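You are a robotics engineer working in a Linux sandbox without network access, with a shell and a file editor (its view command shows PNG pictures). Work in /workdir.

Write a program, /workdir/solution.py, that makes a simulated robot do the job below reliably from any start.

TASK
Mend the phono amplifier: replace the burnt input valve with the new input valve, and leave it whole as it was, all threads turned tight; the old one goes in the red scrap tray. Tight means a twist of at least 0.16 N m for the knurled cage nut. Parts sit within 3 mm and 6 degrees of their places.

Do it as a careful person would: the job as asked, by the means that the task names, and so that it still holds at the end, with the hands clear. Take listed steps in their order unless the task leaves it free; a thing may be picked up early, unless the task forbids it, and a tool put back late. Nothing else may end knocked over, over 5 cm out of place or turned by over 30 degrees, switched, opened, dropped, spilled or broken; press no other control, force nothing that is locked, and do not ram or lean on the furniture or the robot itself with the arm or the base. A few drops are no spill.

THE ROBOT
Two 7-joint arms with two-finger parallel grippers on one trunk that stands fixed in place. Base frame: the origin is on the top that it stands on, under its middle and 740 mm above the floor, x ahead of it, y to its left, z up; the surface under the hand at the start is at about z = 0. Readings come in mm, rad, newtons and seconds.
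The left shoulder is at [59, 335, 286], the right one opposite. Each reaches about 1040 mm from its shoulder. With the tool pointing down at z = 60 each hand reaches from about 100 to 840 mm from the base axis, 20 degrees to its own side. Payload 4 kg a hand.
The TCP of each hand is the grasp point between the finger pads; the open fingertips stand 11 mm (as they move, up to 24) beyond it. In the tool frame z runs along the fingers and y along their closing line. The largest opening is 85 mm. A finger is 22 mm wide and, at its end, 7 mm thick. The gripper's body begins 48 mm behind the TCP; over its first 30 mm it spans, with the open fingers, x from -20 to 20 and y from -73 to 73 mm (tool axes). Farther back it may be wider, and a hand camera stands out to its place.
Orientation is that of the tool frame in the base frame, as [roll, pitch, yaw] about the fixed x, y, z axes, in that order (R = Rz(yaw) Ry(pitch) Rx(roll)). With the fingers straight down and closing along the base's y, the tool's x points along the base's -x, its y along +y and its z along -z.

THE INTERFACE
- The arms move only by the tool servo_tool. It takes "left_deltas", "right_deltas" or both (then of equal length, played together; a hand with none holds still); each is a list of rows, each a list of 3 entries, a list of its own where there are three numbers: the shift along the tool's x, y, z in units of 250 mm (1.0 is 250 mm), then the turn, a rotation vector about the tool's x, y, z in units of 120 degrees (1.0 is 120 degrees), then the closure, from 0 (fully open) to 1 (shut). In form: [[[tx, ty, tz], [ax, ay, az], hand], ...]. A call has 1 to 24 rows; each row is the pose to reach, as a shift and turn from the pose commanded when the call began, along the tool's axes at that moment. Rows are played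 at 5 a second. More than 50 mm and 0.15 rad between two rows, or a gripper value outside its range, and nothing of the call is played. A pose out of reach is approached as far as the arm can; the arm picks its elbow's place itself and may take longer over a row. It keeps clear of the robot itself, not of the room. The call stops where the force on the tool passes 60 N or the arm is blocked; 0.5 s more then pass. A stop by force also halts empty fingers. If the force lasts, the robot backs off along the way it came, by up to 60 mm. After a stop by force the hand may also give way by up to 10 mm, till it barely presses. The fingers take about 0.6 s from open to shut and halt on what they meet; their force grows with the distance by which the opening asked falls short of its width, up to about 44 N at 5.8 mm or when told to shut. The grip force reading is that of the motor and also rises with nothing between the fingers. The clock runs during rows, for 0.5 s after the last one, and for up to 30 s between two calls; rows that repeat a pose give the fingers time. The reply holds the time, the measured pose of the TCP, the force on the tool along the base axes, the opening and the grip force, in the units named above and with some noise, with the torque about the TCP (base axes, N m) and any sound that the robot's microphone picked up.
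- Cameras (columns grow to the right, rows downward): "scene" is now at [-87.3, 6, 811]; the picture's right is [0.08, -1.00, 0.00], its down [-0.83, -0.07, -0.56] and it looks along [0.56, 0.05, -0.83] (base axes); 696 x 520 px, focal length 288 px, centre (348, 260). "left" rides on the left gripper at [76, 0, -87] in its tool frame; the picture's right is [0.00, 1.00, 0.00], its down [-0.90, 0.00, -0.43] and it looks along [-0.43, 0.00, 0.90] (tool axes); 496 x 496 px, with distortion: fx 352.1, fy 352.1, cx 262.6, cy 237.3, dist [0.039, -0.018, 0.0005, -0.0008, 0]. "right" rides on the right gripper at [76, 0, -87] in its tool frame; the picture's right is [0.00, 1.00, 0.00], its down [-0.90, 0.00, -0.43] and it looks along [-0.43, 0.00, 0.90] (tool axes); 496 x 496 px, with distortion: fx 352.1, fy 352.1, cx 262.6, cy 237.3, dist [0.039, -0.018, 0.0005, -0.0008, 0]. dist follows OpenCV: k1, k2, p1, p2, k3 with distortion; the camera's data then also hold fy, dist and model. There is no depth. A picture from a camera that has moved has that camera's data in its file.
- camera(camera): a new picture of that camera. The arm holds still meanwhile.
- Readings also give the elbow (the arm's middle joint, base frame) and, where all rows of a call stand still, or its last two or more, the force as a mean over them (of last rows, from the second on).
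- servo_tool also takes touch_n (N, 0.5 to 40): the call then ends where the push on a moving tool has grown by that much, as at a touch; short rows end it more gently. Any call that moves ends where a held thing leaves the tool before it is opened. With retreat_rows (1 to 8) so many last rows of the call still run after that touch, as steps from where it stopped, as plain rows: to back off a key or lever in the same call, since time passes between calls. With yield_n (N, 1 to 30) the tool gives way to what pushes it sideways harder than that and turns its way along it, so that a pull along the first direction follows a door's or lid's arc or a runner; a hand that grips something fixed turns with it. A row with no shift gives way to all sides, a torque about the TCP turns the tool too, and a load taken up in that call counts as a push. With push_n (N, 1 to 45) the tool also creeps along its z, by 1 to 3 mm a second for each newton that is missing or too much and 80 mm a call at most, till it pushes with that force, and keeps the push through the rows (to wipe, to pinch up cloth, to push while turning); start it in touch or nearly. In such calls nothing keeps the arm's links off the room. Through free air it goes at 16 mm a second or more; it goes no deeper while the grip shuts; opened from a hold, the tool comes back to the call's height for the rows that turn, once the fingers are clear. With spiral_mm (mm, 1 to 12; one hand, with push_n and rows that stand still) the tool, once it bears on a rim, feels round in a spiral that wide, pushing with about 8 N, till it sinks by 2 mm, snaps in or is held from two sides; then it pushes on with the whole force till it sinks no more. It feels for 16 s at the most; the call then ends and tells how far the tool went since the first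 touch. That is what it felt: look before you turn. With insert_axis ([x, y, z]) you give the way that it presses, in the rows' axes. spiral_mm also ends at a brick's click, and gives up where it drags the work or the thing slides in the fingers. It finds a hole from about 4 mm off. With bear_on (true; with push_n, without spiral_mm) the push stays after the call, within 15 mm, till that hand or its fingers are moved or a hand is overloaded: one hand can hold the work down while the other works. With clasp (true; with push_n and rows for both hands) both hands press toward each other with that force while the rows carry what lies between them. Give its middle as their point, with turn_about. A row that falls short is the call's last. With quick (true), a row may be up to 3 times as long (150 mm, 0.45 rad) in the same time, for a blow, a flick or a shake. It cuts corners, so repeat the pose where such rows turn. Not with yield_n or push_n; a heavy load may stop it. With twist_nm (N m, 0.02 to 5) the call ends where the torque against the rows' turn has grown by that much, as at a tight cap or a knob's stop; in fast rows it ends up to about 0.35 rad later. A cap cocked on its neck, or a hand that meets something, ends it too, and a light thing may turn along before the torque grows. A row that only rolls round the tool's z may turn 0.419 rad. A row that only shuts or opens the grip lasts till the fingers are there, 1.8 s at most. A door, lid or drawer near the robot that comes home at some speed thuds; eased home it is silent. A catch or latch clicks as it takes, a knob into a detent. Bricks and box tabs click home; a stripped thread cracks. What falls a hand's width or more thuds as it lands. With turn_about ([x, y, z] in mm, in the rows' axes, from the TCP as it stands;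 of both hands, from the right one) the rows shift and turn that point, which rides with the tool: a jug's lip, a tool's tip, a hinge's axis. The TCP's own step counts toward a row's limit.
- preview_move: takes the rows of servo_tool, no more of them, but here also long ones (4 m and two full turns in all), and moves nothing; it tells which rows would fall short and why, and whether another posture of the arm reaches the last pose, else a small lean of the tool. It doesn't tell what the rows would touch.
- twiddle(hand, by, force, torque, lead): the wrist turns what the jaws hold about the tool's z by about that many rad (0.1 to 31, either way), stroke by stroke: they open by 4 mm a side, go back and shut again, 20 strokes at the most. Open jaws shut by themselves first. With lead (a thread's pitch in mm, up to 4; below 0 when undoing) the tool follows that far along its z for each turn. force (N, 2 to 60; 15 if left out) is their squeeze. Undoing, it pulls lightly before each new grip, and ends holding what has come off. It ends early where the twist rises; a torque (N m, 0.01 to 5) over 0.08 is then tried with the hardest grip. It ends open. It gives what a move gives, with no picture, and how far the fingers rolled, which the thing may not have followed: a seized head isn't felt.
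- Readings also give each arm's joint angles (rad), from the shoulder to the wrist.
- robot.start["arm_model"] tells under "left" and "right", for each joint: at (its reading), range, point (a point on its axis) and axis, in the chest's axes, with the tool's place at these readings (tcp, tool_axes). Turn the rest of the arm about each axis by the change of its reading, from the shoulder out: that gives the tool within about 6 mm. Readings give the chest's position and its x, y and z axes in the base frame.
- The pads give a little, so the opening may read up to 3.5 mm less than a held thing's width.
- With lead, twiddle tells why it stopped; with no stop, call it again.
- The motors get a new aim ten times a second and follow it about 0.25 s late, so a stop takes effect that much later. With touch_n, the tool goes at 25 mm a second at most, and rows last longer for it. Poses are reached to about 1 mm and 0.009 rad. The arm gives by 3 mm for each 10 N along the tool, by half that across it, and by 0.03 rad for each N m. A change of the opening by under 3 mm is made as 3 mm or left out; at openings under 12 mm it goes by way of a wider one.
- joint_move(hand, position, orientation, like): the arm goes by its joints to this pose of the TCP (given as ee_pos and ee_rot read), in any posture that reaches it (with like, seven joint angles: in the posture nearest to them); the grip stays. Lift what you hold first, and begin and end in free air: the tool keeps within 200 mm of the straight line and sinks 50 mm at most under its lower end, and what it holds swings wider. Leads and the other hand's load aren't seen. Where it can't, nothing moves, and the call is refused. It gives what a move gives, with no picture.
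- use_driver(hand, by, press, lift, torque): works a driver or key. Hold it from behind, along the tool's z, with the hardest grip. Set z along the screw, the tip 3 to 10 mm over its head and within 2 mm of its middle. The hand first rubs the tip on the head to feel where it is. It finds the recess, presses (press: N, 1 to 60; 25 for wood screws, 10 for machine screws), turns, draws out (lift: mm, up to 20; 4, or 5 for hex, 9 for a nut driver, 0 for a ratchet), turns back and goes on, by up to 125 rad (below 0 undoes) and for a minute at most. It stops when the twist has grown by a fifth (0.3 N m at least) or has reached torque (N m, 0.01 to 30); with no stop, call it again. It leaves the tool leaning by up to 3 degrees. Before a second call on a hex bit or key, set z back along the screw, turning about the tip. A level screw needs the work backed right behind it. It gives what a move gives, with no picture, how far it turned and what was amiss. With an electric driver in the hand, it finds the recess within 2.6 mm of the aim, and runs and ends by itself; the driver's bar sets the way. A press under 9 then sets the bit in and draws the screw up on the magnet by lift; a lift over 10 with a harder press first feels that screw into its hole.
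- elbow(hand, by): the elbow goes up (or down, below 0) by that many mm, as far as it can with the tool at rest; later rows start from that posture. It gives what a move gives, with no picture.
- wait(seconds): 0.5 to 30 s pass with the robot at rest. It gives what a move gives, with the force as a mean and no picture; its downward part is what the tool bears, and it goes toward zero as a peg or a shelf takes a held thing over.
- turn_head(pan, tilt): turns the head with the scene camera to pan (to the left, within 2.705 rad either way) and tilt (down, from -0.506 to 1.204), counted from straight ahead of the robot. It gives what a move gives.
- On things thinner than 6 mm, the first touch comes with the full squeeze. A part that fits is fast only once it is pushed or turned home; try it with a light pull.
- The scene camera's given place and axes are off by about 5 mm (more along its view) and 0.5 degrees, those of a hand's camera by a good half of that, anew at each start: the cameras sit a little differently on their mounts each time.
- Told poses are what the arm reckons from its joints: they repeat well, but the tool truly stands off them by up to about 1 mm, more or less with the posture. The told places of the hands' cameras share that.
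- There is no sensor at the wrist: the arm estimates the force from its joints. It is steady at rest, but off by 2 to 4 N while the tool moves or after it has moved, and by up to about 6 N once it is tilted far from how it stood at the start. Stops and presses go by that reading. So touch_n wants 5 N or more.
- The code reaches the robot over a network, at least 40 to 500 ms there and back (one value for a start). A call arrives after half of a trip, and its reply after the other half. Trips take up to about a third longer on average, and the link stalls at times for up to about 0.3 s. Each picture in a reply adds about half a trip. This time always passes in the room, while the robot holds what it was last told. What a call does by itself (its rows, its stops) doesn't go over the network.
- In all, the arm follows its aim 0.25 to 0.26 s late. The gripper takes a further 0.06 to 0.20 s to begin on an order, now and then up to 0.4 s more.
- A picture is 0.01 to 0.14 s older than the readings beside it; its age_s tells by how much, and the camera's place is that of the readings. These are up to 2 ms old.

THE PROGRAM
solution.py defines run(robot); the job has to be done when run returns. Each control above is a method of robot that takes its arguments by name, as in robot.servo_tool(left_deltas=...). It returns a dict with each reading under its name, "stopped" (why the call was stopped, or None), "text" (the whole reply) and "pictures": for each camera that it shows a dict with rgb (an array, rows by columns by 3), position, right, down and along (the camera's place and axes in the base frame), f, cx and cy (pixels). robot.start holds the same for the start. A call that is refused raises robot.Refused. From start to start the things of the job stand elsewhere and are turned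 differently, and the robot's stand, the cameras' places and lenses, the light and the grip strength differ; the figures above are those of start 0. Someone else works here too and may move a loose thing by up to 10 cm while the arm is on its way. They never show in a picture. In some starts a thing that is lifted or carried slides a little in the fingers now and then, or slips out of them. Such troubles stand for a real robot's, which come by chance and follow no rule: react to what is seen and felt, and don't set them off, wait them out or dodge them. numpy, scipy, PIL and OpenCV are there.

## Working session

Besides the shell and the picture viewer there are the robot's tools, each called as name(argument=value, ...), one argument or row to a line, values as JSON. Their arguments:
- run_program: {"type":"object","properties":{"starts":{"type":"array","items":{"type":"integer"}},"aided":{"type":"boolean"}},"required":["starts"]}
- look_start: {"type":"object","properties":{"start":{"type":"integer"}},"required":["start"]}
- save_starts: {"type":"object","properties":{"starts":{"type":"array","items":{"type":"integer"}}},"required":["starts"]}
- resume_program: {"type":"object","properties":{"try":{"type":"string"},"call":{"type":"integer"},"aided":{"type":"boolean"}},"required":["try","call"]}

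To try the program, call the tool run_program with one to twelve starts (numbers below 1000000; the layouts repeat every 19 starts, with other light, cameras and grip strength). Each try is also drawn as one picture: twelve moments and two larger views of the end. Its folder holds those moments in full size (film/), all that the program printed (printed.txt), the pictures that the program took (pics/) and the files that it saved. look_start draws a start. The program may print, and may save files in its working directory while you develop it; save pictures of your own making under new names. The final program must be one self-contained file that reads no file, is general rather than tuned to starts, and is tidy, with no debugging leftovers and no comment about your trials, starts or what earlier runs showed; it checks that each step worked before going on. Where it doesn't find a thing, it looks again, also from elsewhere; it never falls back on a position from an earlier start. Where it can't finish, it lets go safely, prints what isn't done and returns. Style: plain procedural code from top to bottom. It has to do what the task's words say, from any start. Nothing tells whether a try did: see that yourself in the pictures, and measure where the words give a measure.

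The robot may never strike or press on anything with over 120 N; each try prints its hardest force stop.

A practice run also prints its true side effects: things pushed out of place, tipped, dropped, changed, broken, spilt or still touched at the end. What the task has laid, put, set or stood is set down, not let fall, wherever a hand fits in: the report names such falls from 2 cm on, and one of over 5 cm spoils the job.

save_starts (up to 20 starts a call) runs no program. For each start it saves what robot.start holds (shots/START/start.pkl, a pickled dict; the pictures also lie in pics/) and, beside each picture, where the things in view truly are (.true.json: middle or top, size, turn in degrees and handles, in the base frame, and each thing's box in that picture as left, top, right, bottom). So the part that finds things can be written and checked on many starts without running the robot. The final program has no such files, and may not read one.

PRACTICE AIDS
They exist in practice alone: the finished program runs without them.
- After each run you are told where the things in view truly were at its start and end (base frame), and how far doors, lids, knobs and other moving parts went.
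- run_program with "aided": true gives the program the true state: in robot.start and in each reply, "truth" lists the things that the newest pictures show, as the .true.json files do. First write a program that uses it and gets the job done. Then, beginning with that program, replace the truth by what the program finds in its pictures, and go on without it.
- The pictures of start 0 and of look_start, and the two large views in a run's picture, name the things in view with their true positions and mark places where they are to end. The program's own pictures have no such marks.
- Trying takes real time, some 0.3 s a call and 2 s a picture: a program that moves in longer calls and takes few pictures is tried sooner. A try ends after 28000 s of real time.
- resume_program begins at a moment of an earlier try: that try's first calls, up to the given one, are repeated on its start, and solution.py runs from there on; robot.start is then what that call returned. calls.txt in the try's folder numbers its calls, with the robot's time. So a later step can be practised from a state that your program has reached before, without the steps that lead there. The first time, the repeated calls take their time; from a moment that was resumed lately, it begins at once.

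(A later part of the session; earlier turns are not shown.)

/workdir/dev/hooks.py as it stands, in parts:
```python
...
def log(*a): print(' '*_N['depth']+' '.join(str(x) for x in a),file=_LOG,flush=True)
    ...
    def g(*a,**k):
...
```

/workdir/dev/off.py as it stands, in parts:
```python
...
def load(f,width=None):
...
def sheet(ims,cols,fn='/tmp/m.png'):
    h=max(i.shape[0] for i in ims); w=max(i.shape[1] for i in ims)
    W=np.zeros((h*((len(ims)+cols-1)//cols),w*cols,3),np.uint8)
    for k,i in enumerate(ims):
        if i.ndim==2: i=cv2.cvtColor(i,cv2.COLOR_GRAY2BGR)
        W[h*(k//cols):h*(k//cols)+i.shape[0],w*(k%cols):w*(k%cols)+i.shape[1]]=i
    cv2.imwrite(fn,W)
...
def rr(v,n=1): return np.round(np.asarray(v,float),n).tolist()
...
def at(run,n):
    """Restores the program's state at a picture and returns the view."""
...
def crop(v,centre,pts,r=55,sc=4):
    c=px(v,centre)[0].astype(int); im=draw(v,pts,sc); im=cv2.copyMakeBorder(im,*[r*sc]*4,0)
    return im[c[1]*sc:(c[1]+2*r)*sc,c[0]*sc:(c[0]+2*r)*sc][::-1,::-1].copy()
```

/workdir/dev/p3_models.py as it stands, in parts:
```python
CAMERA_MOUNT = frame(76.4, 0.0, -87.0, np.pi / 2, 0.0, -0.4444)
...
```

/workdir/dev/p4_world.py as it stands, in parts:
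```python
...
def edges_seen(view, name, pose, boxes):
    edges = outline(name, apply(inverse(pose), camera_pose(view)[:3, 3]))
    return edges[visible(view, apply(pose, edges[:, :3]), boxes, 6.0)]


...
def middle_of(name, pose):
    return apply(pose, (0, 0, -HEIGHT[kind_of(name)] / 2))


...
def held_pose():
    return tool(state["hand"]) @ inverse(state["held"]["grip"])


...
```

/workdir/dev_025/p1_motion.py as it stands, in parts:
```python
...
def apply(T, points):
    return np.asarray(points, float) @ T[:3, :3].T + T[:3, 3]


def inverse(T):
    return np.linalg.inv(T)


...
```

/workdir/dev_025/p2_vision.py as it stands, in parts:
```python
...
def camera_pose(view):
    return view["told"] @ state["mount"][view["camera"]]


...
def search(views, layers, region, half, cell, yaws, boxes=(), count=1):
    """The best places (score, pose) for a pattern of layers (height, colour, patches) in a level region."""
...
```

```bash
cd /workdir/dev && cat hooks.py; cat res.py; cat build.sh xb.sh lg.sh; cat ed.py off.py pic.py tr.py; cat /tmp/f2.py; ls /workdir/runs | tail -30
```

```text
# ---------------- development hooks ----------------
import pickle, time, traceback, copy, sys
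_LOG=open('log.txt','w'); _N={'call':0,'depth':0,'q':[],'truth':{}}
def _r(v,n=1): return np.round(np.asarray(v,float),n).tolist()
def _P(T):
    u=unframe(T); return '%s%s'%(_r(u[:3]),_r(np.degrees(u[3:])))
def _f(v):
    if isinstance(v,np.ndarray): return (_P(v@FLIP)+'^' if v[2,2]<-0.2 else _P(v)) if v.shape==(4,4) else str(_r(v,3 if v.size>3 else 1))
    if isinstance(v,dict): return 'view' if 'told' in v else '{}'
    if isinstance(v,(list,tuple)): return '('+','.join(_f(x) for x in v[:4])+(',..' if len(v)>4 else '')+')'
    if isinstance(v,float): return '%.2f'%v
    return str(v)[:40]
def log(*a): print(' '*_N['depth']+' '.join(str(x) for x in a),file=_LOG,flush=True)
_call=call
def call(control,**k):
    r=_call(control,**k); _N['call']+=1
    for t in r.get('truth',[]):
        if 'centre' in t: _N['truth'].setdefault(t['name'],[])
    for n in {t['name'] for t in r.get('truth',[]) if 'centre' in t}: _N['truth'][n]=[t for t in r['truth'] if t['name']==n and 'centre' in t]
    if control=='camera':
        pickle.dump({k_:v for k_,v in state.items() if k_ not in('robot','skins','reading')}|{'width':{h:reading(h,'width') for h in HANDS},'truth':r.get('truth'),'camera':k['camera']},open('st%04d.pkl'%_N['call'],'wb'))
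        log('#%d'%_N['call'],'camera',k['camera'])
    else:
        h=k.get('hand') or ('left' if 'left_deltas' in k else 'right')
        ex=[l[:230] for l in r['text'].split('\n') if l and not l.startswith(('left_','right_','clock','chest','head pan')) and 'joints allow' not in l]
        log('#%d'%_N['call'],'t%.0f'%r['clock'],control[:5],h[0],len(k.get(h+'_deltas',[])),{a:b for a,b in k.items() if 'deltas' not in a and a not in('hand','position','orientation','like')} or '',_P(tool(h)@FLIP),'F',r[h+'_force'],'Tz',r[h+'_wrist_torque'][2],'w',r[h+'_width'],'g',r[h+'_gripper_force'],'q',_r(r[h+'_joint angles'][2::2]),'el%.0f'%np.degrees(np.arcsin(min(1,(r[h+'_elbow'][2]-286)/421))),ex or '')
    return r
def _wrap(name,pre=True):
    f=globals()[name]
    def g(*a,**k):
        if pre: log('>',name,*[_f(x) for x in a]); _N['depth']+=1
        t=time.process_time()
        if name=='best_match': _N['mute']=1; _N['qq']=[]
        if name=='check_load': _N['q']=[]
        try: r=f(*a,**k)
        except Trouble as e:
            if not hasattr(e,'seen'): log('!! Trouble',e); e.seen=1
            raise
        finally:
            if pre: _N['depth']-=1
        dt=time.process_time()-t
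        if name in('best_match',): _N['mute']=0
        if _N.get('mute') or name=='fit': pass
        elif not pre: log('=',name,*[_f(x) for x in a if isinstance(x,str)],_f(r),'cpu%.1f'%dt if dt>1 else '','q%.2f'%max(_N['qq']+[0]) if name=='best_match' else '')
        elif r is not None and name!='check_load' and name!='survey': log('<',name,_f(r))
        if name=='check_load' and state['held']: log('  in hand',_P(inverse(state['held']['grip']@FLIP)),'q%.2f n%d'%(max(_N['q']),len(_N['q'])))
        if name=='fit': _N['q'].append(r[1]); _N.setdefault('qq',[]).append(r[1])
        return r
    globals()[name]=g
for _n in 'overview calibrate survey find_part spot_part check_load grasp pick release set_down stand_up unscrew remove scrap refit descend recover let_go plug_in press_down screw_on ease_aside'.split():
    if _n in globals(): _wrap(_n)
for _n in 'measure search choose_grip choose_spot fit match_lying match_standing best_match likely_places match_seated'.split(): _wrap(_n,False)
_run=run
def run(robot):
    try: _run(robot)
    except Exception as e:
        log(traceback.format_exc()); print('EXC',repr(e)[:200])
    log('mounts',{h:_P(m) for h,m in state['mount'].items()})
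def restore(robot, run, n, start):
    import pickle
    d=pickle.load(open(f'/workdir/runs/{run}/st{n:04d}.pkl','rb')); state.clear(); state.update(d)
    s=pickle.load(open(f'/workdir/shots/{start%19}/start.pkl','rb'))
    if 'arm_model' not in robot.start: robot.start['arm_model']=s['arm_model']
    state.setdefault('snapped',False); state.setdefault('attempt',0)
    state.update({'robot':robot,'reading':{},'skins':{}}); note_readings(robot.start); call('wait',seconds=0.5)
    state.setdefault('bare',np.ones((161,361),bool))
#!/bin/bash
cd /workdir/dev; cat p1_motion.py p2_vision.py p3_models.py p4_world.py p5_job.py > ../solution.py; [ "$1" = final ] || cat hooks.py >> ../solution.py; python -m py_compile ../solution.py
#!/bin/bash
cd /workdir/dev; cat p1_motion.py p2_vision.py p3_models.py p4_world.py p5_job.py res.py $1 hooks.py > ../solution.py
#!/bin/bash
# lg.sh run [from-pattern] [n]
awk -v p="${2:-.}" '$0~p{f=1} f' /workdir/runs/$1/log.txt | grep -v "${X:-NOTHING}" | grep -v 'camera \|> check_load\|> spot_part\|< spot_part True\|> lift\|> release\|> descend\|^  *File\|^    [a-z~^]\|= fit\|= search' | sed -E 's/servo //; s/; the commanded pose now[^"]*//; s/stopped in row/stop/; s/\((right|left) hand\): the force on the tool changed by as much as was asked/touch/; s/-0\.0([^0-9])/0\1/g; s/, /,/g; s/\.0([],])/\1/g' | cut -c1-${W:-230} | head -${3:-150}
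def sub(f,a,b):
    s=open(f).read(); assert s.count(a)==1,(f,a,s.count(a)); open(f,'w').write(s.replace(a,b))
def cut(f,a,b,new):
    s=open(f).read(); assert s.count(a)==1,(f,a,s.count(a)); i=s.index(a); j=s.index(b,i) if b else len(s); open(f,'w').write(s[:i]+new+s[j:])
import re
def fn(f,name,new):
    s=open(f).read(); m=re.search(r'^def %s\(.*?(?=^def |\Z)'%name,s,re.S|re.M); assert m,name
    open(f,'w').write(s[:m.start()]+(new.strip('\n')+'\n\n\n' if new else '')+s[m.end():])
M,V,D,W,J='p1_motion.py','p2_vision.py','p3_models.py','p4_world.py','p5_job.py'
import sys,glob,pickle,json,os
import numpy as np, cv2
_d='/workdir/dev'
for _p in sorted(glob.glob(_d+'/p[0-9]_*.py')): exec(compile(open(_p).read(),_p,'exec'))
state['mount']={k:np.eye(4) for k in ('scene','left','right')}
STARTS=[1,2,3,4,5,6,8,9,10,13,15,16]
def load(f,width=None):
    b=f[:-4]; rgb=cv2.imread(b+'.png')[:,:,::-1]
    if os.path.exists(b+'.pkl'):
        d=pickle.load(open(b+'.pkl','rb')); P=d['pic']; r=d['r']; cam=os.path.basename(b).split('_')[1]
    else:
        P=json.load(open(b+'.json')); P={k:(np.array(v) if isinstance(v,list) else v) for k,v in P.items()}; r={}; cam=b.split('_')[-1]
    P['rgb']=rgb
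    v=make_view(cam,P,width or r.get(cam+'_width',85)); v['r']=r; v['raw']=rgb.copy(); v['name']=b
    return v
def T_(v,name,k=0):
    L=[t for t in v['r'].get('truth',[]) if t['name']==name and 'centre' in t]
    return L[k] if len(L)>k else None
def TF(t,z=0): return frame(*t['centre'][:2],z,np.radians(t['yaw']))
def px(v,pts): return to_pixels(v,apply(inverse(camera_pose(v)),np.atleast_2d(pts)))
def draw(v,pts,sc=2,img=None,col=(0,255,255)):
    if img is None: img=cv2.resize(v['raw'][:,:,::-1],None,fx=sc,fy=sc,interpolation=cv2.INTER_CUBIC)
    for p in px(v,pts): cv2.circle(img,tuple(int(x) for x in np.round(((p+.5)*sc-.5)*16)),12,col,-1,cv2.LINE_AA,4)
    return img
def sheet(ims,cols,fn='/tmp/m.png'):
    h=max(i.shape[0] for i in ims); w=max(i.shape[1] for i in ims)
    W=np.zeros((h*((len(ims)+cols-1)//cols),w*cols,3),np.uint8)
    for k,i in enumerate(ims):
        if i.ndim==2: i=cv2.cvtColor(i,cv2.COLOR_GRAY2BGR)
        W[h*(k//cols):h*(k//cols)+i.shape[0],w*(k%cols):w*(k%cols)+i.shape[1]]=i
    cv2.imwrite(fn,W)
def u8(rgb): return np.ascontiguousarray((np.clip(rgb,0,1)*255).astype(np.uint8)[:,:,::-1])
def rr(v,n=1): return np.round(np.asarray(v,float),n).tolist()
def TS(s,name):
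    for f in sorted(glob.glob(f'{_d}/../runs/010_start{s}/s*.pkl')):
        for t in pickle.load(open(f,'rb'))['r']['truth']:
            if t['name']==name and 'centre' in t: return t
def at(run,n):
    """Restores the program's state at a picture and returns the view."""
    run=f'/workdir/runs/{run}'
    st=sorted(glob.glob(run+'/st*.pkl')); ps=[p for p in sorted(glob.glob(run+'/pics/*.png')) if not os.path.basename(p).startswith('000')]
    k=[int(s[-8:-4]) for s in st].index(n); d=pickle.load(open(st[k],'rb')); state.update(d); state.setdefault('skins',{})
    cam=d['camera']; v=load(ps[k],d['width'].get(cam,85)); v['truth']=d['truth']; v['load']=[]
    if cam!='scene':
        state['tool'][cam]=v['told']@inverse(CAMERA_MOUNT); v['load']=placed(tool(cam),load_boxes(cam))
    return v
def crop(v,centre,pts,r=55,sc=4):
    c=px(v,centre)[0].astype(int); im=draw(v,pts,sc); im=cv2.copyMakeBorder(im,*[r*sc]*4,0)
    return im[c[1]*sc:(c[1]+2*r)*sc,c[0]*sc:(c[0]+2*r)*sc][::-1,::-1].copy()
# usage: pic.py run cols scale call numbers... (crop optional via env CROP=x0,y0,x1,y1)
import sys,glob,os,cv2,numpy as np
run=f'/workdir/runs/{sys.argv[1]}'
def picture_of(run,n):
    st=sorted(glob.glob(run+'/st*.pkl')); ps=[p for p in sorted(glob.glob(run+'/pics/*.png')) if not os.path.basename(p).startswith('000')]
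    return ps[[int(s[-8:-4]) for s in st].index(n)]
if __name__=='__main__':
    cols=int(sys.argv[2]); sc=float(sys.argv[3]); ims=[]
    for n in sys.argv[4:]:
        r=run
        if ':' in n: r,n=n.split(':'); r='/workdir/runs/'+r
        f=picture_of(r,int(n)); im=cv2.imread(f)
        if 'scene' not in f: im=im[::-1,::-1]
        if os.environ.get('CROP'):
            x0,y0,x1,y1=map(int,os.environ['CROP'].split(',')); im=im[y0:y1,x0:x1]
        im=cv2.resize(im,None,fx=sc,fy=sc,interpolation=cv2.INTER_CUBIC if sc>1 else cv2.INTER_AREA); cv2.putText(im,n,(3,14),0,.5,(0,255,255),1); ims.append(im)
    h=max(i.shape[0] for i in ims); w=max(i.shape[1] for i in ims)
    W=np.zeros((h*((len(ims)+cols-1)//cols),w*cols,3),np.uint8)
    for k,i in enumerate(ims): W[h*(k//cols):h*(k//cols)+i.shape[0],w*(k%cols):w*(k%cols)+i.shape[1]]=i
    cv2.imwrite('/tmp/m.png',W)
import sys,glob,pickle,numpy as np
last={}
for f in sorted(glob.glob(f'/workdir/runs/{sys.argv[1]}/st*.pkl')):
    d=pickle.load(open(f,'rb')); cnt={}
    for t in d['truth'] or []:
        if 'centre' not in t: continue
        if len(sys.argv)>2 and not any(a in t['name'] for a in sys.argv[2:]): continue
        v=(t['name'],tuple(t['centre']),t.get('yaw'),t.get('tilt'))
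        if v not in last: print(f[-8:-4],*v)
        last[v]=1
_travel0, _run0 = travel, run
FI={}
def truth_of(name):
    look('scene'); key={'nut':'nut','cage':'valve cage','bar':'bar','shield':'shield'}.get(kind_of(name),name.split()[0]+' input')
    return [(_r(t['centre'],0),_r(apply(inverse(state['poses']['amp']),t['centre'])[:2],0),t.get('tilt'),t.get('yaw')) for t in state['reading'].get('truth',[]) if key in t['name'] and 'centre' in t and not(key!='nut' and 'nut' in t['name'])]
def travel(hand, goal):
    held=state['held']
    if held and hand==state['hand'] and held is not FI.get('last'):
        FI['last']=held; name=held['name']; FI['n'][name]=FI['n'].get(name,0)+1
        if (name,FI['n'][name]) in FI['plan']:
            rng=FI['rng']; a,b=ends_of(hand,goal); way=clear_way(hand,a,b); f=float(np.clip(rng.uniform(-0.15,1.1),0,1))
            _travel0(hand,pose_at(way[int(f*(len(way)-1))]))
            D=frame(*rng.normal(0,4,2),0); w=WIDTH[kind_of(name)]+7
            z=held_pose()[2,3]-HEIGHT[kind_of(name)]
            play(hand,[EYE,D,D,D],[state['asked'][hand],w,w,w]); set_jaws(hand,0)
            log('@@ drop',name,FI['n'][name],'f%.2f z%.0f t%.0f'%(f,z,state['reading']['clock']),truth_of(name))
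            check_grip()
    return _travel0(hand,goal)
def run(robot):
    rng=np.random.default_rng(int(abs(robot.start['left_ee_pos'][0]*10)+abs(robot.start['right_ee_pos'][1]*10))+SEED)
    names=list(rng.choice(POOL,NDROP,replace=False))
    FI.update(rng=rng,n={},plan=[(str(n),1 if n=='burnt valve' else int(rng.integers(1,3))) for n in names])
    log('@@ plan',FI['plan']); _run0(robot)
SEED,NDROP,POOL=1,3,['cage','bar','shield','new valve','burnt valve','first nut']
027_start42
027_start44
027_start47
027_start48
027_start49
027_start55
028_start57
028_start58
028_start59
028_start60
028_start61
028_start62
028_start63
028_start64
028_start65
028_start66
028_start67
028_start68
029_start33
029_start34
029_start35
029_start38
029_start39
029_start40
029_start42
029_start43
029_start50
029_start51
029_start55
029_start65
```

```bash
cd /workdir/dev && for s in 39 42 43; do echo == $s; cat ../runs/029_start$s/printed.txt | head -30; grep -n '@@\|!! Trouble' ../runs/029_start$s/log.txt | cut -c1-200; done
```

```text
== 39
Trying again: the new valve has left the fingers
Trying again: the fingers didn't get round the new valve
Trying again: the shield has left the fingers
Trying again: the shield isn't to be seen
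Trying again: the shield isn't to be seen
Trying again: the shield isn't to be seen
Trying again: the shield isn't to be seen
Trying again: the shield isn't to be seen
Trying again: the shield isn't to be seen
Trying again: the shield isn't to be seen
Not done: fit the shield, fit the bar, fit the cage, fit the second nut, fit the first nut
1:@@ plan [('shield', 2), ('new valve', 2), ('first nut', 2)]
204:  @@ drop new valve 2 f0.58 z143 t256 [([364.0, -133.0, 21.0], [-155.0, 23.0], 90, 141.0)]
205:  !! Trouble the new valve has left the fingers
276:   !! Trouble the fingers didn't get round the new valve
750: @@ drop shield 2 f0.94 z183 t938 [([204.0, 160.0, -684.0], [-25.0, 330.0], 90, -133.0)]
751: !! Trouble the shield has left the fingers
== 42
Trying again: the left hand didn't get where it was sent (None)
Trying again: the cage has left the fingers
Trying again: the burnt valve has left the fingers
Trying again: the burnt valve isn't to be seen
Trying again: the burnt valve isn't to be seen
Trying again: the burnt valve isn't to be seen
Trying again: the burnt valve isn't to be seen
Trying again: the burnt valve isn't to be seen
Trying again: the burnt valve isn't to be seen
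Trying again: the burnt valve isn't to be seen
Not done: scrap the burnt valve, fit the new valve, fit the shield, fit the bar, fit the cage, fit the second nut, fit the first nut
1:@@ plan [('shield', 2), ('cage', 1), ('burnt valve', 1)]
221:   !! Trouble the left hand didn't get where it was sent (None)
387:  @@ drop cage 1 f0.83 z175 t562 [([438.0, 14.0, 46.0], [52.0, -93.0], 0, 165.0)]
388:  !! Trouble the cage has left the fingers
577:  @@ drop burnt valve 1 f0.00 z172 t698 [([513.0, -147.0, 63.0], [-61.0, 44.0], 90, 95.0)]
578:  !! Trouble the burnt valve has left the fingers
== 43
Trying again: the fingers didn't get round the new valve
Trying again: the new valve has moved
Trying again: the new valve has left the fingers
Trying again: the fingers didn't get round the bar
Trying again: the fingers didn't get round the bar
Trying again: the fingers didn't get round the bar
Trying again: the fingers didn't get round the bar
Trying again: the fingers didn't get round the bar
Trying again: the fingers didn't get round the bar
Trying again: the fingers didn't get round the bar
Trying again: the fingers didn't get round the bar
Not done: fit the bar, fit the cage, fit the second nut, fit the first nut
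1:@@ plan [('bar', 2), ('new valve', 1), ('first nut', 2)]
132:   !! Trouble the fingers didn't get round the new valve
173:   !! Trouble the new valve has moved
233:  @@ drop new valve 1 f0.46 z-6 t308 [([440.0, 70.0, 21.0], [247.0, 121.0], 92, 49.0)]
234:  !! Trouble the new valve has left the fingers
797:   !! Trouble the fingers didn't get round the bar
841:   !! Trouble the fingers didn't get round the bar
885:   !! Trouble the fingers didn't get round the bar
929:   !! Trouble the fingers didn't get round the bar
973:   !! Trouble the fingers didn't get round the bar
1017:   !! Trouble the fingers didn't get round the bar
1061:   !! Trouble the fingers didn't get round the bar
1105:   !! Trouble the fingers didn't get round the bar
```

```bash
cd /workdir/dev && sed -n 108,240p ../runs/029_start43/log.txt | grep -v '= search\|camera ' | cut -c1-210 | sed -E 's/, /,/g'
```

```text
 = match_lying new valve [449.4,56.0,21.3][-148.5,-90.0,0.0]  
< find_part [449.4,56.0,21.3][-148.5,-90.0,0.0]
> stand_up new valve
 = choose_grip new valve None  
 = choose_grip new valve (left,[15.9,0.0,-26.0][-63.4,90.0,116.6])  
 > pick new valve (left,[15.9,0.0,-26.0][-63.4,90.0,116.6])
  > grasp new valve left [15.9,0.0,-26.0][-63.4,90.0,116.6]
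   #89 t196 joint l 0  [416.4,39.9,118.0][112.4,-0.2,0.0] F [-0.7,1.6,-1.3] Tz 0.08 w 85.1 g 0.1 q [-0.0,0.0,0.5] el57 
   #90 t202 joint l 0  [426.6,42.0,91.7][31.5,-0.1,0.0] F [-1.6,0.4,-1.1] Tz 0.09 w 85.1 g 0.0 q [-0.0,0.0,1.9] el54 
   #91 t203 servo l 1  [428.1,43.1,92.8][31.5,-0.1,0.0] F [-1.2,-1.3,-1.1] Tz 0.0 w 36.8 g 0.0 q [-0.0,0.0,1.9] el54 
   > spot_part (view) new valve
    = match_lying new valve [450.4,54.9,21.3][-151.5,-90.0,0.0]  
   #93 t207 servo l 4 {'touch_n': 9} [427.4,42.5,36.8][28.5,0.1,0.2] F [-0.8,1.2,-1.0] Tz 0.2 w 36.8 g 0.1 q [-0.1,0.1,1.9] el48 
   > spot_part (view) new valve
    = match_lying new valve [411.1,37.3,21.3][22.0,-90.0,0.0]  
   !! Trouble the fingers didn't get round the new valve
> recover new valve
 #95 t210 servo l 1  [427.6,42.3,37.1][28.5,0.1,0.1] F [-0.8,1.2,-1.1] Tz 0.19 w 36.8 g 0.1 q [-0.1,0.1,1.9] el48 
 #96 t211 servo l 5  [427.5,41.7,76.9][28.5,0.1,0.1] F [-0.1,2.1,-1.5] Tz 0.03 w 36.8 g 0.1 q [-0.1,0.1,1.9] el52 
 > survey
  #97 t214 joint l 0  [499.6,70.2,152.4][72.3,-0.1,0.1] F [0.0,1.0,-2.1] Tz 0.06 w 36.8 g 0.1 q [-0.0,0.0,1.3] el54 
  #98 t217 joint l 0  [571.1,97.6,228.7][116.2,0.2,0.1] F [-1.5,0.9,-1.3] Tz -0.04 w 36.8 g 0.1 q [-0.0,0.0,0.7] el52 
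  #99 t220 joint l 0  [641.9,126.2,303.3][160.1,-0.1,-0.2] F [-1.4,1.3,-1.6] Tz 0.05 w 36.8 g 0.1 q [0.0,-0.0,0.0] el44 
  #100 t222 servo l 1  [642.9,125.1,304.8][160.4,0.2,0.2] F [-0.9,2.1,-0.1] Tz 0.15 w 84.8 g 0.0 q [0.0,-0.0,0.0] el44 
  #102 t225 joint l 0  [567.6,51.4,304.6][150.8,0.1,-0.1] F [-0.2,1.6,-0.8] Tz 0.05 w 84.8 g 0.0 q [-0.0,0.0,0.0] el51 
  #103 t226 joint l 0  [512.7,-3.1,304.1][143.4,0.1,0.0] F [0.1,2.1,-0.7] Tz 0.03 w 84.8 g 0.1 q [-0.0,0.0,0.0] el54 
  #104 t227 servo l 1  [512.8,-3.0,304.3][143.4,0.1,0.1] F [0.4,2.4,-0.9] Tz 0.02 w 84.8 g 0.0 q [-0.0,0.0,0.0] el54 
  #106 t230 joint l 0  [448.4,-64.1,304.3][134.3,-0.0,0.1] F [-0.7,1.8,-1.3] Tz 0.01 w 84.8 g 0.1 q [-0.0,0.0,0.0] el55 
  #107 t232 joint l 0  [385.3,-126.4,304.2][125.2,-0.1,-0.0] F [-0.4,0.8,-1.0] Tz 0.03 w 84.8 g 0.1 q [-0.0,0.0,0.0] el54 
  #108 t233 servo l 1  [384.2,-127.6,304.1][125.2,-0.0,0.1] F [-0.6,1.7,-0.5] Tz 0.08 w 84.8 g 0.0 q [-0.0,0.0,-0.0] el54 
  #110 t236 joint l 0  [321.9,-186.9,303.7][128.0,-0.1,0.3] F [0.9,2.9,-0.9] Tz 0.11 w 84.8 g 0.2 q [-0.0,0.0,-0.2] el51 
  #111 t238 joint l 0  [261.0,-247.4,303.5][131.2,-0.0,-0.0] F [-0.1,0.8,-0.2] Tz 0.06 w 84.8 g 0.0 q [-0.0,0.0,-0.4] el45 
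  #112 t239 servo l 1  [261.3,-246.4,305.0][131.2,-0.0,0.1] F [0.6,-0.3,-0.4] Tz 0.02 w 84.8 g 0.0 q [-0.0,0.0,-0.4] el45 
  = measure amp ([317.2,-176.0,-0.2][37.3,0.0,-0.0],0.96)  
  = measure tray ([589.4,163.5,0.0][44.1,0.0,-0.0],0.95)  
  = measure board ([412.9,-28.3,-1.8][44.0,0.0,-0.0],0.68)  
  = measure board ([412.8,-28.4,-3.1][44.1,0.0,-0.0],0.81)  
> stand_up new valve
 = choose_grip new valve None  
 = choose_grip new valve (left,[15.9,0.0,-26.0][-63.4,90.0,116.6])  
 > pick new valve (left,[15.9,0.0,-26.0][-63.4,90.0,116.6])
  > grasp new valve left [15.9,0.0,-26.0][-63.4,90.0,116.6]
   #114 t243 joint l 0  [322.5,-141.2,304.6][156.4,-0.0,0.0] F [-1.1,1.4,-0.3] Tz 0.04 w 84.8 g 0.1 q [0.0,-0.0,-0.6] el57 
   #115 t245 joint l 0  [373.5,-57.0,304.7][176.8,-0.0,0.3] F [-1.9,1.6,-0.9] Tz -0.01 w 84.8 g 0.1 q [-0.0,0.0,-0.8] el64 
   #116 t247 joint l 0  [435.6,47.9,304.5][-157.9,-0.1,0.2] F [-1.4,1.7,0.1] Tz 0.1 w 84.8 g 0.0 q [0.0,-0.0,-1.0] el68 
   #117 t249 servo l 6  [434.7,47.0,92.5][-158.0,0.1,-0.3] F [-0.5,2.5,-1.3] Tz 0.12 w 36.8 g 0.1 q [0.0,0.0,-1.0] el54 
   > spot_part (view) new valve
    = match_lying new valve [449.5,55.6,21.3][-148.5,-90.0,0.0]  
   !! Trouble the new valve has moved
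> recover new valve
 #119 t251 servo l 1  [434.6,47.1,92.4][-158.0,0.2,-0.2] F [0.3,2.9,-1.7] Tz 0.01 w 36.8 g 0.0 q [0.0,0.0,-1.0] el54 
 #120 t253 servo l 6  [434.9,47.4,132.4][-158.0,0.2,-0.2] F [-1.9,0.8,-1.8] Tz -0.12 w 36.8 g 0.0 q [0.0,0.0,-1.0] el57 
 > survey
  #121 t256 joint l 0  [538.3,86.6,217.8][-178.9,-0.1,-0.1] F [-1.0,0.7,-1.0] Tz -0.03 w 36.8 g 0.1 q [-0.0,0.0,-0.5] el55 
  #122 t259 joint l 0  [642.2,125.4,303.3][160.1,-0.0,-0.1] F [-1.2,1.8,-2.0] Tz -0.06 w 36.8 g 0.0 q [-0.0,0.0,-0.0] el43 
  #123 t260 servo l 1  [641.9,125.4,304.3][160.1,-0.0,-0.2] F [-0.5,0.5,-2.0] Tz 0.03 w 84.8 g 0.0 q [-0.0,0.0,-0.0] el44 
  #125 t263 joint l 0  [567.6,51.6,303.8][150.3,-0.0,-0.2] F [-0.5,2.2,-0.3] Tz 0.09 w 84.8 g 0.1 q [-0.0,0.0,0.0] el51 
  #126 t264 joint l 0  [512.4,-3.4,304.2][143.3,-0.1,0.0] F [0.7,2.1,-2.1] Tz 0.16 w 84.8 g 0.1 q [-0.0,0.0,0.0] el54 
  #127 t266 servo l 1  [512.9,-3.0,304.0][143.4,-0.2,0.1] F [0.8,2.2,-2.2] Tz 0.17 w 84.8 g 0.1 q [-0.0,0.0,0.0] el54 
  #129 t268 joint l 0  [447.8,-65.2,303.8][134.3,0.1,-0.0] F [-1.1,1.6,-1.5] Tz 0.09 w 84.8 g 0.1 q [-0.0,0.0,-0.0] el55 
  #130 t270 joint l 0  [385.6,-126.5,303.7][125.1,-0.1,0.2] F [-0.6,1.0,-2.0] Tz 0.11 w 84.8 g 0.0 q [-0.0,0.0,0.0] el54 
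  #131 t271 servo l 1  [383.7,-127.4,305.3][125.1,0.2,-0.3] F [1.2,-0.2,-0.5] Tz 0.0 w 84.8 g 0.0 q [-0.0,0.0,0.0] el54 
  #133 t274 joint l 0  [322.2,-186.1,303.8][128.0,0.2,-0.2] F [0.9,1.3,-1.1] Tz 0.08 w 84.8 g 0.0 q [-0.0,0.0,-0.2] el51 
  #134 t276 joint l 0  [261.6,-246.3,304.4][131.0,0.1,-0.1] F [-1.7,1.7,-2.6] Tz 0.04 w 84.8 g 0.0 q [0.0,0.0,-0.4] el45 
  #135 t277 servo l 1  [260.4,-247.5,303.6][131.0,0.1,-0.1] F [0.1,1.8,-2.0] Tz 0.09 w 84.8 g 0.1 q [0.0,0.0,-0.4] el45 
  = measure amp ([317.1,-176.0,-0.3][37.3,0.0,-0.0],0.95)  
  = measure tray ([589.6,163.5,-0.0][44.1,0.0,-0.0],0.97)  
  = measure board ([413.0,-28.3,-1.8][44.0,0.0,-0.0],0.66)  
  = measure board ([412.9,-28.4,-2.9][44.0,0.0,-0.0],0.81)  
> stand_up new valve
 = choose_grip new valve None  
 = choose_grip new valve (left,[15.9,0.0,-26.0][180.0,-90.0,180.0])  
 > pick new valve (left,[15.9,0.0,-26.0][180.0,-90.0,180.0])
  > grasp new valve left [15.9,0.0,-26.0][180.0,-90.0,180.0]
   #137 t282 joint l 0  [319.1,-144.1,303.5][159.7,0.1,0.1] F [-2.0,1.9,-1.8] Tz 0.07 w 84.8 g 0.0 q [-0.0,0.0,-0.7] el58 
   #138 t283 joint l 0  [367.5,-61.2,303.8][-177.4,0.1,0.3] F [-1.1,-0.3,-1.7] Tz 0.14 w 84.8 g 0.0 q [-0.0,0.0,-0.9] el64 
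   #139 t285 joint l 0  [427.0,41.7,303.4][-148.3,-0.1,0.2] F [-0.9,-0.4,-0.3] Tz 0.09 w 84.8 g 0.0 q [0.0,-0.0,-1.2] el68 
   #140 t287 servo l 6  [428.0,42.7,91.8][-148.4,-0.1,-0.1] F [-0.4,1.5,-2.4] Tz 0.15 w 36.5 g 0.0 q [0.0,-0.0,-1.2] el54 
   > spot_part (view) new valve
    = match_lying new valve [449.4,55.7,21.3][-147.0,-90.0,0.0]  
   #142 t292 servo l 4 {'touch_n': 9} [428.2,41.7,36.6][-147.2,0.2,0.0] F [-0.2,1.8,0.9] Tz 0.22 w 36.5 g 0.0 q [0.0,-0.0,-1.2] el48 
   > spot_part (view) new valve
    = match_lying new valve [449.6,55.1,21.3][-148.5,-90.0,0.0]  
   #144 t294 servo l 1  [428.4,41.6,37.0][-147.2,0.2,0.1] F [-0.3,2.1,0.9] Tz 0.22 w 20.5 g 44.8 q [0.0,-0.0,-1.2] el48 
  < grasp [15.7,0.0,-26.2][180.0,-90.0,180.0]
  #145 t296 servo l 6  [428.6,41.4,62.5][-147.2,0.2,0.1] F [-1.7,1.9,-2.0] Tz -0.06 w 20.5 g 44.4 q [0.0,-0.0,-1.2] el51 
  > check_load
    in hand [-26.0,-0.0,-15.2][0.2,-89.9,-0.2] q0.74 n1
 = choose_spot new valve left None  
 = choose_spot new valve left [431.8,87.3,21.2][134.0,-90.0,-90.0] cpu2.3 
 > set_down [431.8,87.3,21.2][134.0,-90.0,-90.0]
  #147 t304 joint l 0  [437.3,68.9,62.1][139.5,-0.0,-0.2] F [-0.6,0.5,-1.3] Tz 0.1 w 20.5 g 44.9 q [-0.0,0.0,0.1] el52 
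  #148 t305 servo l 1  [438.3,68.9,61.6][139.5,-0.0,-0.2] F [-0.2,0.4,-0.3] Tz 0.15 w 20.5 g 44.6 q [-0.0,0.0,0.1] el51 
  #149 t307 servo l 4  [442.1,64.4,61.5][139.4,0.2,0.0] F [-1.3,2.8,-1.4] Tz 0.04 w 26.9 g 0.0 q [-0.0,0.0,0.1] el51 
  #150 t308 servo l 1  [442.1,64.4,61.5][139.4,0.2,0.0] F [-1.3,2.7,-1.4] Tz 0.04 w 0.0 g 36.1 q [-0.0,0.0,0.1] el51 
  @@ drop new valve 1 f0.46 z-6 t308 [([440.0,70.0,21.0],[247.0,121.0],92,49.0)]
  !! Trouble the new valve has left the fingers
> recover new valve
 #152 t311 servo l 1  [442.1,64.4,61.5][139.4,0.2,0.0] F [-1.3,2.7,-1.4] Tz 0.04 w 14.7 g 0.0 q [-0.0,0.0,0.1] el51 
 #153 t313 servo l 6  [442.4,64.6,102.0][139.4,0.3,0.0] F [0.8,1.7,-3.5] Tz 0.05 w 14.7 g 0.0 q [-0.0,0.0,0.1] el55 
> find_part new valve
 > survey 0.00
  #154 t315 joint l 0  [542.5,94.9,202.8][149.7,0.2,0.3] F [0.6,1.7,-1.0] Tz 0.08 w 14.7 g 0.0 q [0.0,-0.0,0.1] el55 
```

```bash
cd /workdir/dev && sed -n 205,222p ../runs/029_start42/log.txt | grep -v '= search\|camera ' | cut -c1-260 | sed -E 's/, /,/g'; echo; sed -n 255,300p ../runs/029_start39/log.txt | grep -v '= search\|camera ' | cut -c1-210 | sed -E 's/, /,/g'
```

```text
    in hand [22.4,-0.1,-0.8][-180.0,-44.2,-0.0] q0.60 n37
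  > descend left [429.6,130.9,48.0][-163.9,-44.2,-0.0]^ 8
   #131 t239 servo l 13 {'touch_n': 6} [429.9,130.2,48.4][-164.1,-44.4,-0.2] F [-2.1,-0.8,-0.5] Tz 0.01 w 20.3 g 44.4 q [-0.2,-0.2,-0.5] el28 ["stopped in row 10 (left hand): the force on the tool changed by as much as was asked; the commanded pose now
  < descend 0.42
  #132 t240 servo l 1  [429.9,129.9,49.5][-164.1,-44.4,-0.2] F [-2.5,-0.6,-1.2] Tz 0.03 w 20.3 g 43.6 q [-0.2,-0.2,-0.5] el28 
  > release [413.6,126.4,63.0][16.1,0.0,-0.0]
   #133 t241 servo l 1  [429.9,129.9,49.5][-164.1,-44.4,-0.2] F [-2.6,-0.6,-1.2] Tz 0.04 w 36.5 g 0.1 q [-0.2,-0.2,-0.5] el28 
   #134 t242 servo l 4  [466.6,140.7,89.2][-164.1,-44.3,-0.2] F [-2.5,-1.3,-0.9] Tz -0.07 w 36.5 g 0.0 q [-0.2,-0.2,-0.5] el28 
 > spot_part (view) new valve
  = best_match new valve [413.0,126.7,63.1][16.1,0.0,-0.0]  q0.60
> remove first nut
 > pick first nut (right,[0.0,0.0,14.0][-69.7,-0.0,0.0]^)
  > grasp first nut right [0.0,0.0,14.0][-69.7,-0.0,0.0]^
   #136 t245 servo l 8  [466.2,140.3,296.4][-164.1,-44.1,-0.3] F [-2.6,-1.3,-2.0] Tz -0.03 w 36.5 g 0.0 q [-0.7,-0.0,-0.9] el37 ['left hand out of reach,approached as far as the arm can: row 6 (row 6: joint 6 at its end (1 is at the shoulder); short b
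   !! Trouble the left hand didn't get where it was sent (None)
> recover first nut

 = choose_grip new valve None  
 = choose_grip new valve (left,[15.9,0.0,-26.0][180.0,-90.0,180.0])  
 > pick new valve (left,[15.9,0.0,-26.0][180.0,-90.0,180.0])
  > grasp new valve left [15.9,0.0,-26.0][180.0,-90.0,180.0]
   #154 t312 servo l 2  [345.6,-128.5,183.8][175.0,-0.0,-0.3] F [1.7,1.3,-3.9] Tz -0.09 w 36.0 g 0.0 q [0.0,-0.0,-0.9] el53 
   #155 t316 joint l 0  [355.4,-129.8,182.2][116.3,-0.0,-0.2] F [0.2,1.7,-2.1] Tz -0.05 w 36.0 g 0.1 q [-0.0,0.0,0.1] el52 
   #156 t321 joint l 0  [363.6,-132.1,182.6][50.1,-0.1,-0.1] F [2.4,-0.9,-2.5] Tz -0.04 w 36.0 g 0.0 q [-0.0,0.0,1.3] el51 
   #157 t322 servo l 3  [364.2,-132.0,92.1][50.0,-0.1,-0.0] F [2.5,0.3,-1.8] Tz 0.2 w 36.0 g 0.1 q [-0.0,0.0,1.3] el45 
   > spot_part (view) new valve
    = match_lying new valve [348.1,-151.5,21.3][50.0,-90.0,0.0]  
   #159 t326 servo l 4 {'touch_n': 9} [365.3,-131.1,44.1][49.6,-0.0,0.1] F [2.0,0.9,-0.5] Tz -0.1 w 36.0 g 0.1 q [-0.0,0.0,1.3] el41 ["stopped in row 4 (left hand): the force on the tool changed by as m
   > ease_aside new valve left [364.9,-131.6,37.2][50.0,-0.0,0.0]^
   < ease_aside [364.9,-131.6,37.2][50.0,-0.0,0.0]^
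   > spot_part (view) new valve
    = match_lying new valve [348.1,-151.6,21.3][51.5,-90.0,0.0]  
   !! Trouble the fingers didn't get round the new valve
> recover new valve
 #161 t328 servo l 1  [365.6,-131.1,44.1][49.6,-0.0,0.1] F [2.1,0.7,-1.0] Tz -0.11 w 36.0 g 0.1 q [-0.0,0.0,1.3] el41 
 #162 t330 servo l 5  [366.3,-130.6,84.1][49.6,0.3,0.2] F [1.5,0.9,-3.4] Tz -0.16 w 36.0 g 0.1 q [-0.0,0.0,1.3] el44 
 > survey
  #163 t332 servo l 6  [365.7,-130.0,304.5][49.6,0.3,-0.1] F [1.4,0.4,-3.1] Tz 0.01 w 85.2 g 0.0 q [-0.1,0.0,1.3] el56 
  #164 t335 joint l 0  [319.8,-179.8,304.0][76.0,0.1,0.3] F [2.2,0.6,-1.8] Tz -0.06 w 85.2 g 0.0 q [0.0,-0.0,0.7] el52 
  #165 t338 joint l 0  [261.1,-241.1,303.7][109.1,-0.0,-0.1] F [1.4,1.4,-1.1] Tz 0.0 w 85.2 g 0.0 q [0.0,-0.0,0.0] el46 
  #166 t340 servo l 1  [261.2,-241.0,303.9][109.6,-0.0,-0.1] F [1.7,1.2,-1.5] Tz 0.09 w 85.2 g 0.1 q [0.0,-0.0,0.0] el46 
  #168 t342 joint l 0  [338.3,-169.6,303.8][119.4,0.1,-0.1] F [1.3,0.0,-2.2] Tz -0.09 w 85.2 g 0.1 q [0.0,0.0,-0.0] el52 
  #169 t343 joint l 0  [394.7,-115.8,303.4][126.4,-0.2,0.1] F [2.0,0.7,-1.5] Tz 0.11 w 85.2 g 0.1 q [-0.0,0.0,0.0] el54 
  #170 t344 servo l 1  [393.8,-115.6,305.0][126.9,0.2,0.3] F [2.4,1.7,-3.3] Tz -0.05 w 85.2 g 0.0 q [-0.0,0.0,0.0] el55 
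  #172 t346 joint l 0  [459.0,-53.7,303.4][135.8,0.1,0.2] F [2.0,-1.7,-0.8] Tz -0.04 w 85.2 g 0.0 q [-0.0,0.0,0.0] el55 
  #173 t348 joint l 0  [522.6,8.8,303.7][144.9,0.1,0.0] F [1.5,0.5,-1.5] Tz 0.01 w 85.2 g 0.0 q [-0.0,0.0,0.0] el54 
  #174 t349 servo l 1  [522.4,8.5,303.9][144.8,0.2,-0.1] F [1.4,0.3,-1.5] Tz 0.02 w 85.2 g 0.0 q [-0.0,0.0,0.0] el54 
  #176 t351 joint l 0  [574.2,77.0,303.6][153.2,2.9,-0.5] F [0.8,-0.2,-1.3] Tz -0.13 w 85.2 g 0.1 q [-0.0,0.0,0.0] el55 
  #177 t352 joint l 0  [624.0,146.9,305.1][161.5,5.6,0.1] F [0.9,-0.1,-2.0] Tz -0.02 w 85.2 g 0.2 q [0.0,-0.0,0.0] el54 
  #178 t354 servo l 1  [624.1,146.2,304.8][161.4,5.6,-0.0] F [0.8,-0.3,-1.8] Tz -0.02 w 85.2 g 0.0 q [0.0,-0.0,0.0] el54 
  = measure amp ([478.0,-25.9,-0.2][51.9,-0.0,0.0],0.96)  
  = measure tray ([598.6,174.1,0.1][44.1,0.0,-0.0],0.96)  
```

```bash
cd /workdir/dev && grep -n 'in hand\|!! Tr\|< descend\|< grasp\|> set_down' ../runs/029_start40/log.txt | head -30 | cut -c1-160; echo; grep -h 'in hand' ../runs/028*/log.txt ../runs/029*/log.txt | grep -v 'n1$' | wc -l; grep -h 'in hand' ../runs/028*/log.txt ../runs/029*/log.txt | wc -l; python pic.py 029_start40 4 0.6 93 96 99 102
```

```text
132:  < grasp [15.2, -0.0, -26.0][-63.4, 90.0, 116.6]
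136:    in hand [26.1, 0.4, -18.9][-0.0, -86.0, -180.0] q0.72 n37
139: > set_down [504.5, -59.5, 21.3][45.7, -90.0, -90.0]
144:    in hand [20.0, 0.3, -12.4][-0.1, -86.0, -179.9] q0.72 n37
147:  < descend 7.86
148:  !! Trouble the new valve didn't come down on its place
153:   in hand [20.1, 0.2, -12.6][-0.2, -86.0, -179.8] q0.75 n1
181: !! Trouble there is no room for the new valve
185:   in hand [20.3, 0.3, -13.0][-0.1, -85.9, -179.9] q0.75 n1
210: > set_down [490.3, 29.3, 21.2][135.7, -90.0, -90.0]
216:    in hand [20.2, 0.3, -12.9][-0.2, -86.0, -179.8] q0.66 n1
219:  < descend 7.52
220:  !! Trouble the new valve didn't come down on its place
225:   in hand [20.2, 0.3, -12.8][-0.2, -86.0, -179.8] q0.74 n1
251: > set_down [486.2, -97.8, 21.3][45.7, -90.0, -90.0]
258:    in hand [20.3, 0.3, -12.8][-0.3, -86.0, -179.7] q0.69 n1
261:  < descend 7.60
262:  !! Trouble the new valve didn't come down on its place
267:   in hand [20.3, 0.3, -12.8][-0.3, -86.0, -179.7] q0.70 n1
295: > set_down [536.0, -14.2, 21.2][120.7, -90.0, -90.0]
301:    in hand [20.3, 0.4, -12.8][-0.2, -86.0, -179.8] q0.67 n1
304:  < descend 7.73
305:  !! Trouble the new valve didn't come down on its place
310:   in hand [20.2, 0.4, -12.7][-0.2, -86.1, -179.8] q0.67 n1
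336: > set_down [430.1, 88.0, 21.2][135.7, -90.0, -90.0]
343:    in hand [20.1, 0.4, -12.6][-0.2, -86.1, -179.8] q0.73 n37
346:  < descend 7.64
347:  !! Trouble the new valve didn't come down on its place
352:   in hand [20.1, 0.4, -12.6][-0.2, -86.1, -179.8] q0.68 n1
379: !! Trouble there is no room for the new valve

73
563
```

View /tmp/m.png

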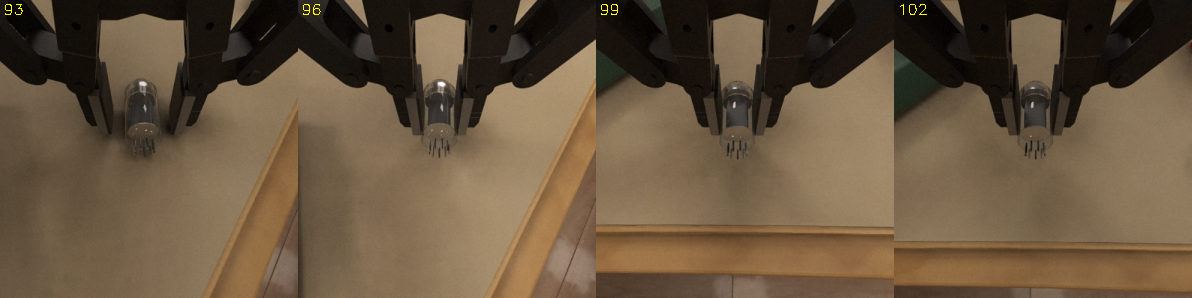

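```bash
cd /workdir/dev && cat > /tmp/j.py <<'E'
import re,glob,sys,numpy as np
for f in sorted(glob.glob('/workdir/runs/02[3-9]_*/log.txt')):
    last=None;name=None;n=0
    for l in open(f):
        m=re.match(r'\s*> pick (.*?) [\(N]',l)
        if m: name=m.group(1); last=None
        m=re.match(r'\s*#(\d+)',l)
        if m: n=m.group(1)
        m=re.search(r'in hand (\[.*?\])(\[.*?\]) q(\S+) n(\d+)',l)
        if m:
            p=np.array(eval(m.group(1))); a=np.array(eval(m.group(2)))
            if last is not None:
                d=np.linalg.norm(p-last[0]); da=abs(a[1]-last[1][1])
                if d>2 or da>2: print(f[14:-8],n,name,'d',np.round(p-last[0],1),'da %.1f'%da,'q',last[2],m.group(3),m.group(4))
            last=(p,a,m.group(3))
E
python /tmp/j.py
```

```text
025_start40 119 new valve d [ 2.3  0.  -3.5] da 0.4 q 0.65 0.62 37
025_start40 193 cage d [-0.1  0.  -3. ] da 0.1 q 0.82 0.85 1
025_start40 277 new valve d [-0.4  0.1 -2.5] da 0.3 q 0.82 0.72 37
025_start41 101 new valve d [-2.   0.2 -1.4] da 4.6 q 0.59 0.66 37
025_start46 256 burnt valve d [-0.5 -0.1  0.4] da 3.0 q 0.88 0.70 37
025_start50 138 new valve d [ 1.8  0.  -2.5] da 0.9 q 0.72 0.63 37
025_start52 145 new valve d [ 0.9 -0.1 -2.3] da 1.1 q 0.73 0.69 37
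026_start48 387 second nut d [-0.2  0.   2. ] da 0.2 q 0.78 0.99 1
028_start61 131 new valve d [-2.   0.  -1.7] da 1.4 q 0.69 0.76 37
028_start61 274 burnt valve d [-1.1 -0.1  0.9] da 3.3 q 0.66 0.74 37
028_start64 256 bar d [-0.1  0.  -3.6] da 0.1 q 0.90 0.94 1
028_start67 131 new valve d [ 0.9  0.  -2. ] da 0.5 q 0.76 0.62 37
028_start68 99 new valve d [-0.1  0.1  1.4] da 2.1 q 0.65 0.78 37
029_start34 171 new valve d [ 3.   0.1 -5.2] da 0.1 q 0.75 0.65 37
029_start39 251 first nut d [1.  0.1 4.4] da 0.0 q 0.99 0.95 37
029_start39 318 bar d [ 0.1  0.  -2.5] da 0.1 q 0.89 0.90 1
029_start40 99 new valve d [-6.1 -0.1  6.5] da 0.0 q 0.72 0.72 37
029_start55 102 new valve d [-0.7  0.1  0.7] da 3.2 q 0.59 0.64 37
029_start55 241 cage d [-0.2  0.  -2.5] da 0.1 q 0.74 0.84 1
029_start65 252 bar d [ 0.2 -0.1 -3.2] da 0.1 q 0.94 0.93 1
```

```bash
cd /workdir/dev && cat > /tmp/k.py <<'E'
exec(open('/workdir/dev/off.py').read())
L=[]
for r in sorted(glob.glob('/workdir/runs/02[3-9]_*')):
    for f in sorted(glob.glob(r+'/st*.pkl')):
        d=pickle.load(open(f,'rb'))
        if d['held'] and d['held']['name']=='new valve' and d['truth'] and d['camera']==d['hand']:
            t=[t for t in d['truth'] if 'new input' in t['name'] and 'centre' in t]
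            if t: L.append((os.path.basename(r),int(f[-8:-4]),d['held']['grip'],t[0]))
pickle.dump(L,open('/tmp/inhand.pkl','wb')); print(len(L)); print(L[0][3])
import collections
print(collections.Counter(round(np.degrees(np.arccos(-g[2,2]))/15)*15 for _,_,g,_ in L))
E
python /tmp/k.py
```

```text
169
{'name': 'new input valve', 'centre': [573.0, 62.0, 46.0], 'size': [21.0, 20.0, 52.0], 'yaw': 62.0, 'tilt': 92, 'foot_top_z': [33.0, 59.0]}
Counter({90: 86, 45: 44, 0: 34, 75: 5})
```

```bash
cd /workdir/dev && cat > /tmp/k2.py <<'E'
exec(open('/workdir/dev/off.py').read())
L=pickle.load(open('/tmp/inhand.pkl','rb'))
ims=[];seen=set()
for r,n,g,t in L:
    key=(round(np.degrees(np.arccos(-g[2,2]))/15), apply(g@CAMERA_MOUNT,(0,0,0))[2]>-26)
    v=None
    if (key,r) in seen or sum(k==key for k,_ in seen)>=3 or key[0]==0: continue
    seen.add((key,r)); v=at(r,n); P=held_pose(); 
    e=edges_seen({**v,'load':[]},'new valve',P,[])
    im=crop(v,middle_of('new valve',P),apply(P,e[:,:3]),r=62,sc=3); cv2.putText(im,r[4:]+' %d'%n,(3,14),0,.5,(0,255,255),1); ims.append(im)
    print(r,n,key,rr(apply(inverse(P),camera_pose(v)[:3,3])),rr(middle_of('new valve',P)-t['centre']))
sheet(ims[:12],4)
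E
python /tmp/k2.py
```

```text
025_start38 98 (6, np.True_) [103.3, 1.8, 49.3] [-0.4, -0.9, 0.2]
025_start38 127 (3, np.True_) [127.4, -1.4, -7.0] [0.0, 0.2, 0.2]
025_start39 96 (6, np.False_) [107.9, -3.0, -97.6] [0.7, 2.4, -0.2]
025_start39 115 (3, np.True_) [131.0, -3.0, 0.3] [-0.2, 1.6, 0.8]
025_start40 96 (6, np.False_) [107.3, -0.9, -104.7] [0.0, -0.2, 0.5]
025_start40 113 (3, np.True_) [136.1, -0.9, -3.9] [-0.2, -1.0, 0.1]
025_start41 96 (6, np.False_) [107.7, 1.6, -104.2] [-0.5, -0.2, 0.8]
025_start44 95 (6, np.True_) [100.5, 0.2, 47.5] [-0.9, 0.6, 1.2]
025_start52 109 (6, np.True_) [102.9, 2.3, 51.6] [0.6, -1.2, 0.0]
029_start34 106 (5, np.False_) [127.3, 2.0, -70.2] [-0.0, 1.6, -2.2]
029_start39 100 (5, np.False_) [125.1, 0.6, -69.3] [96.7, -34.8, 240.2]
```

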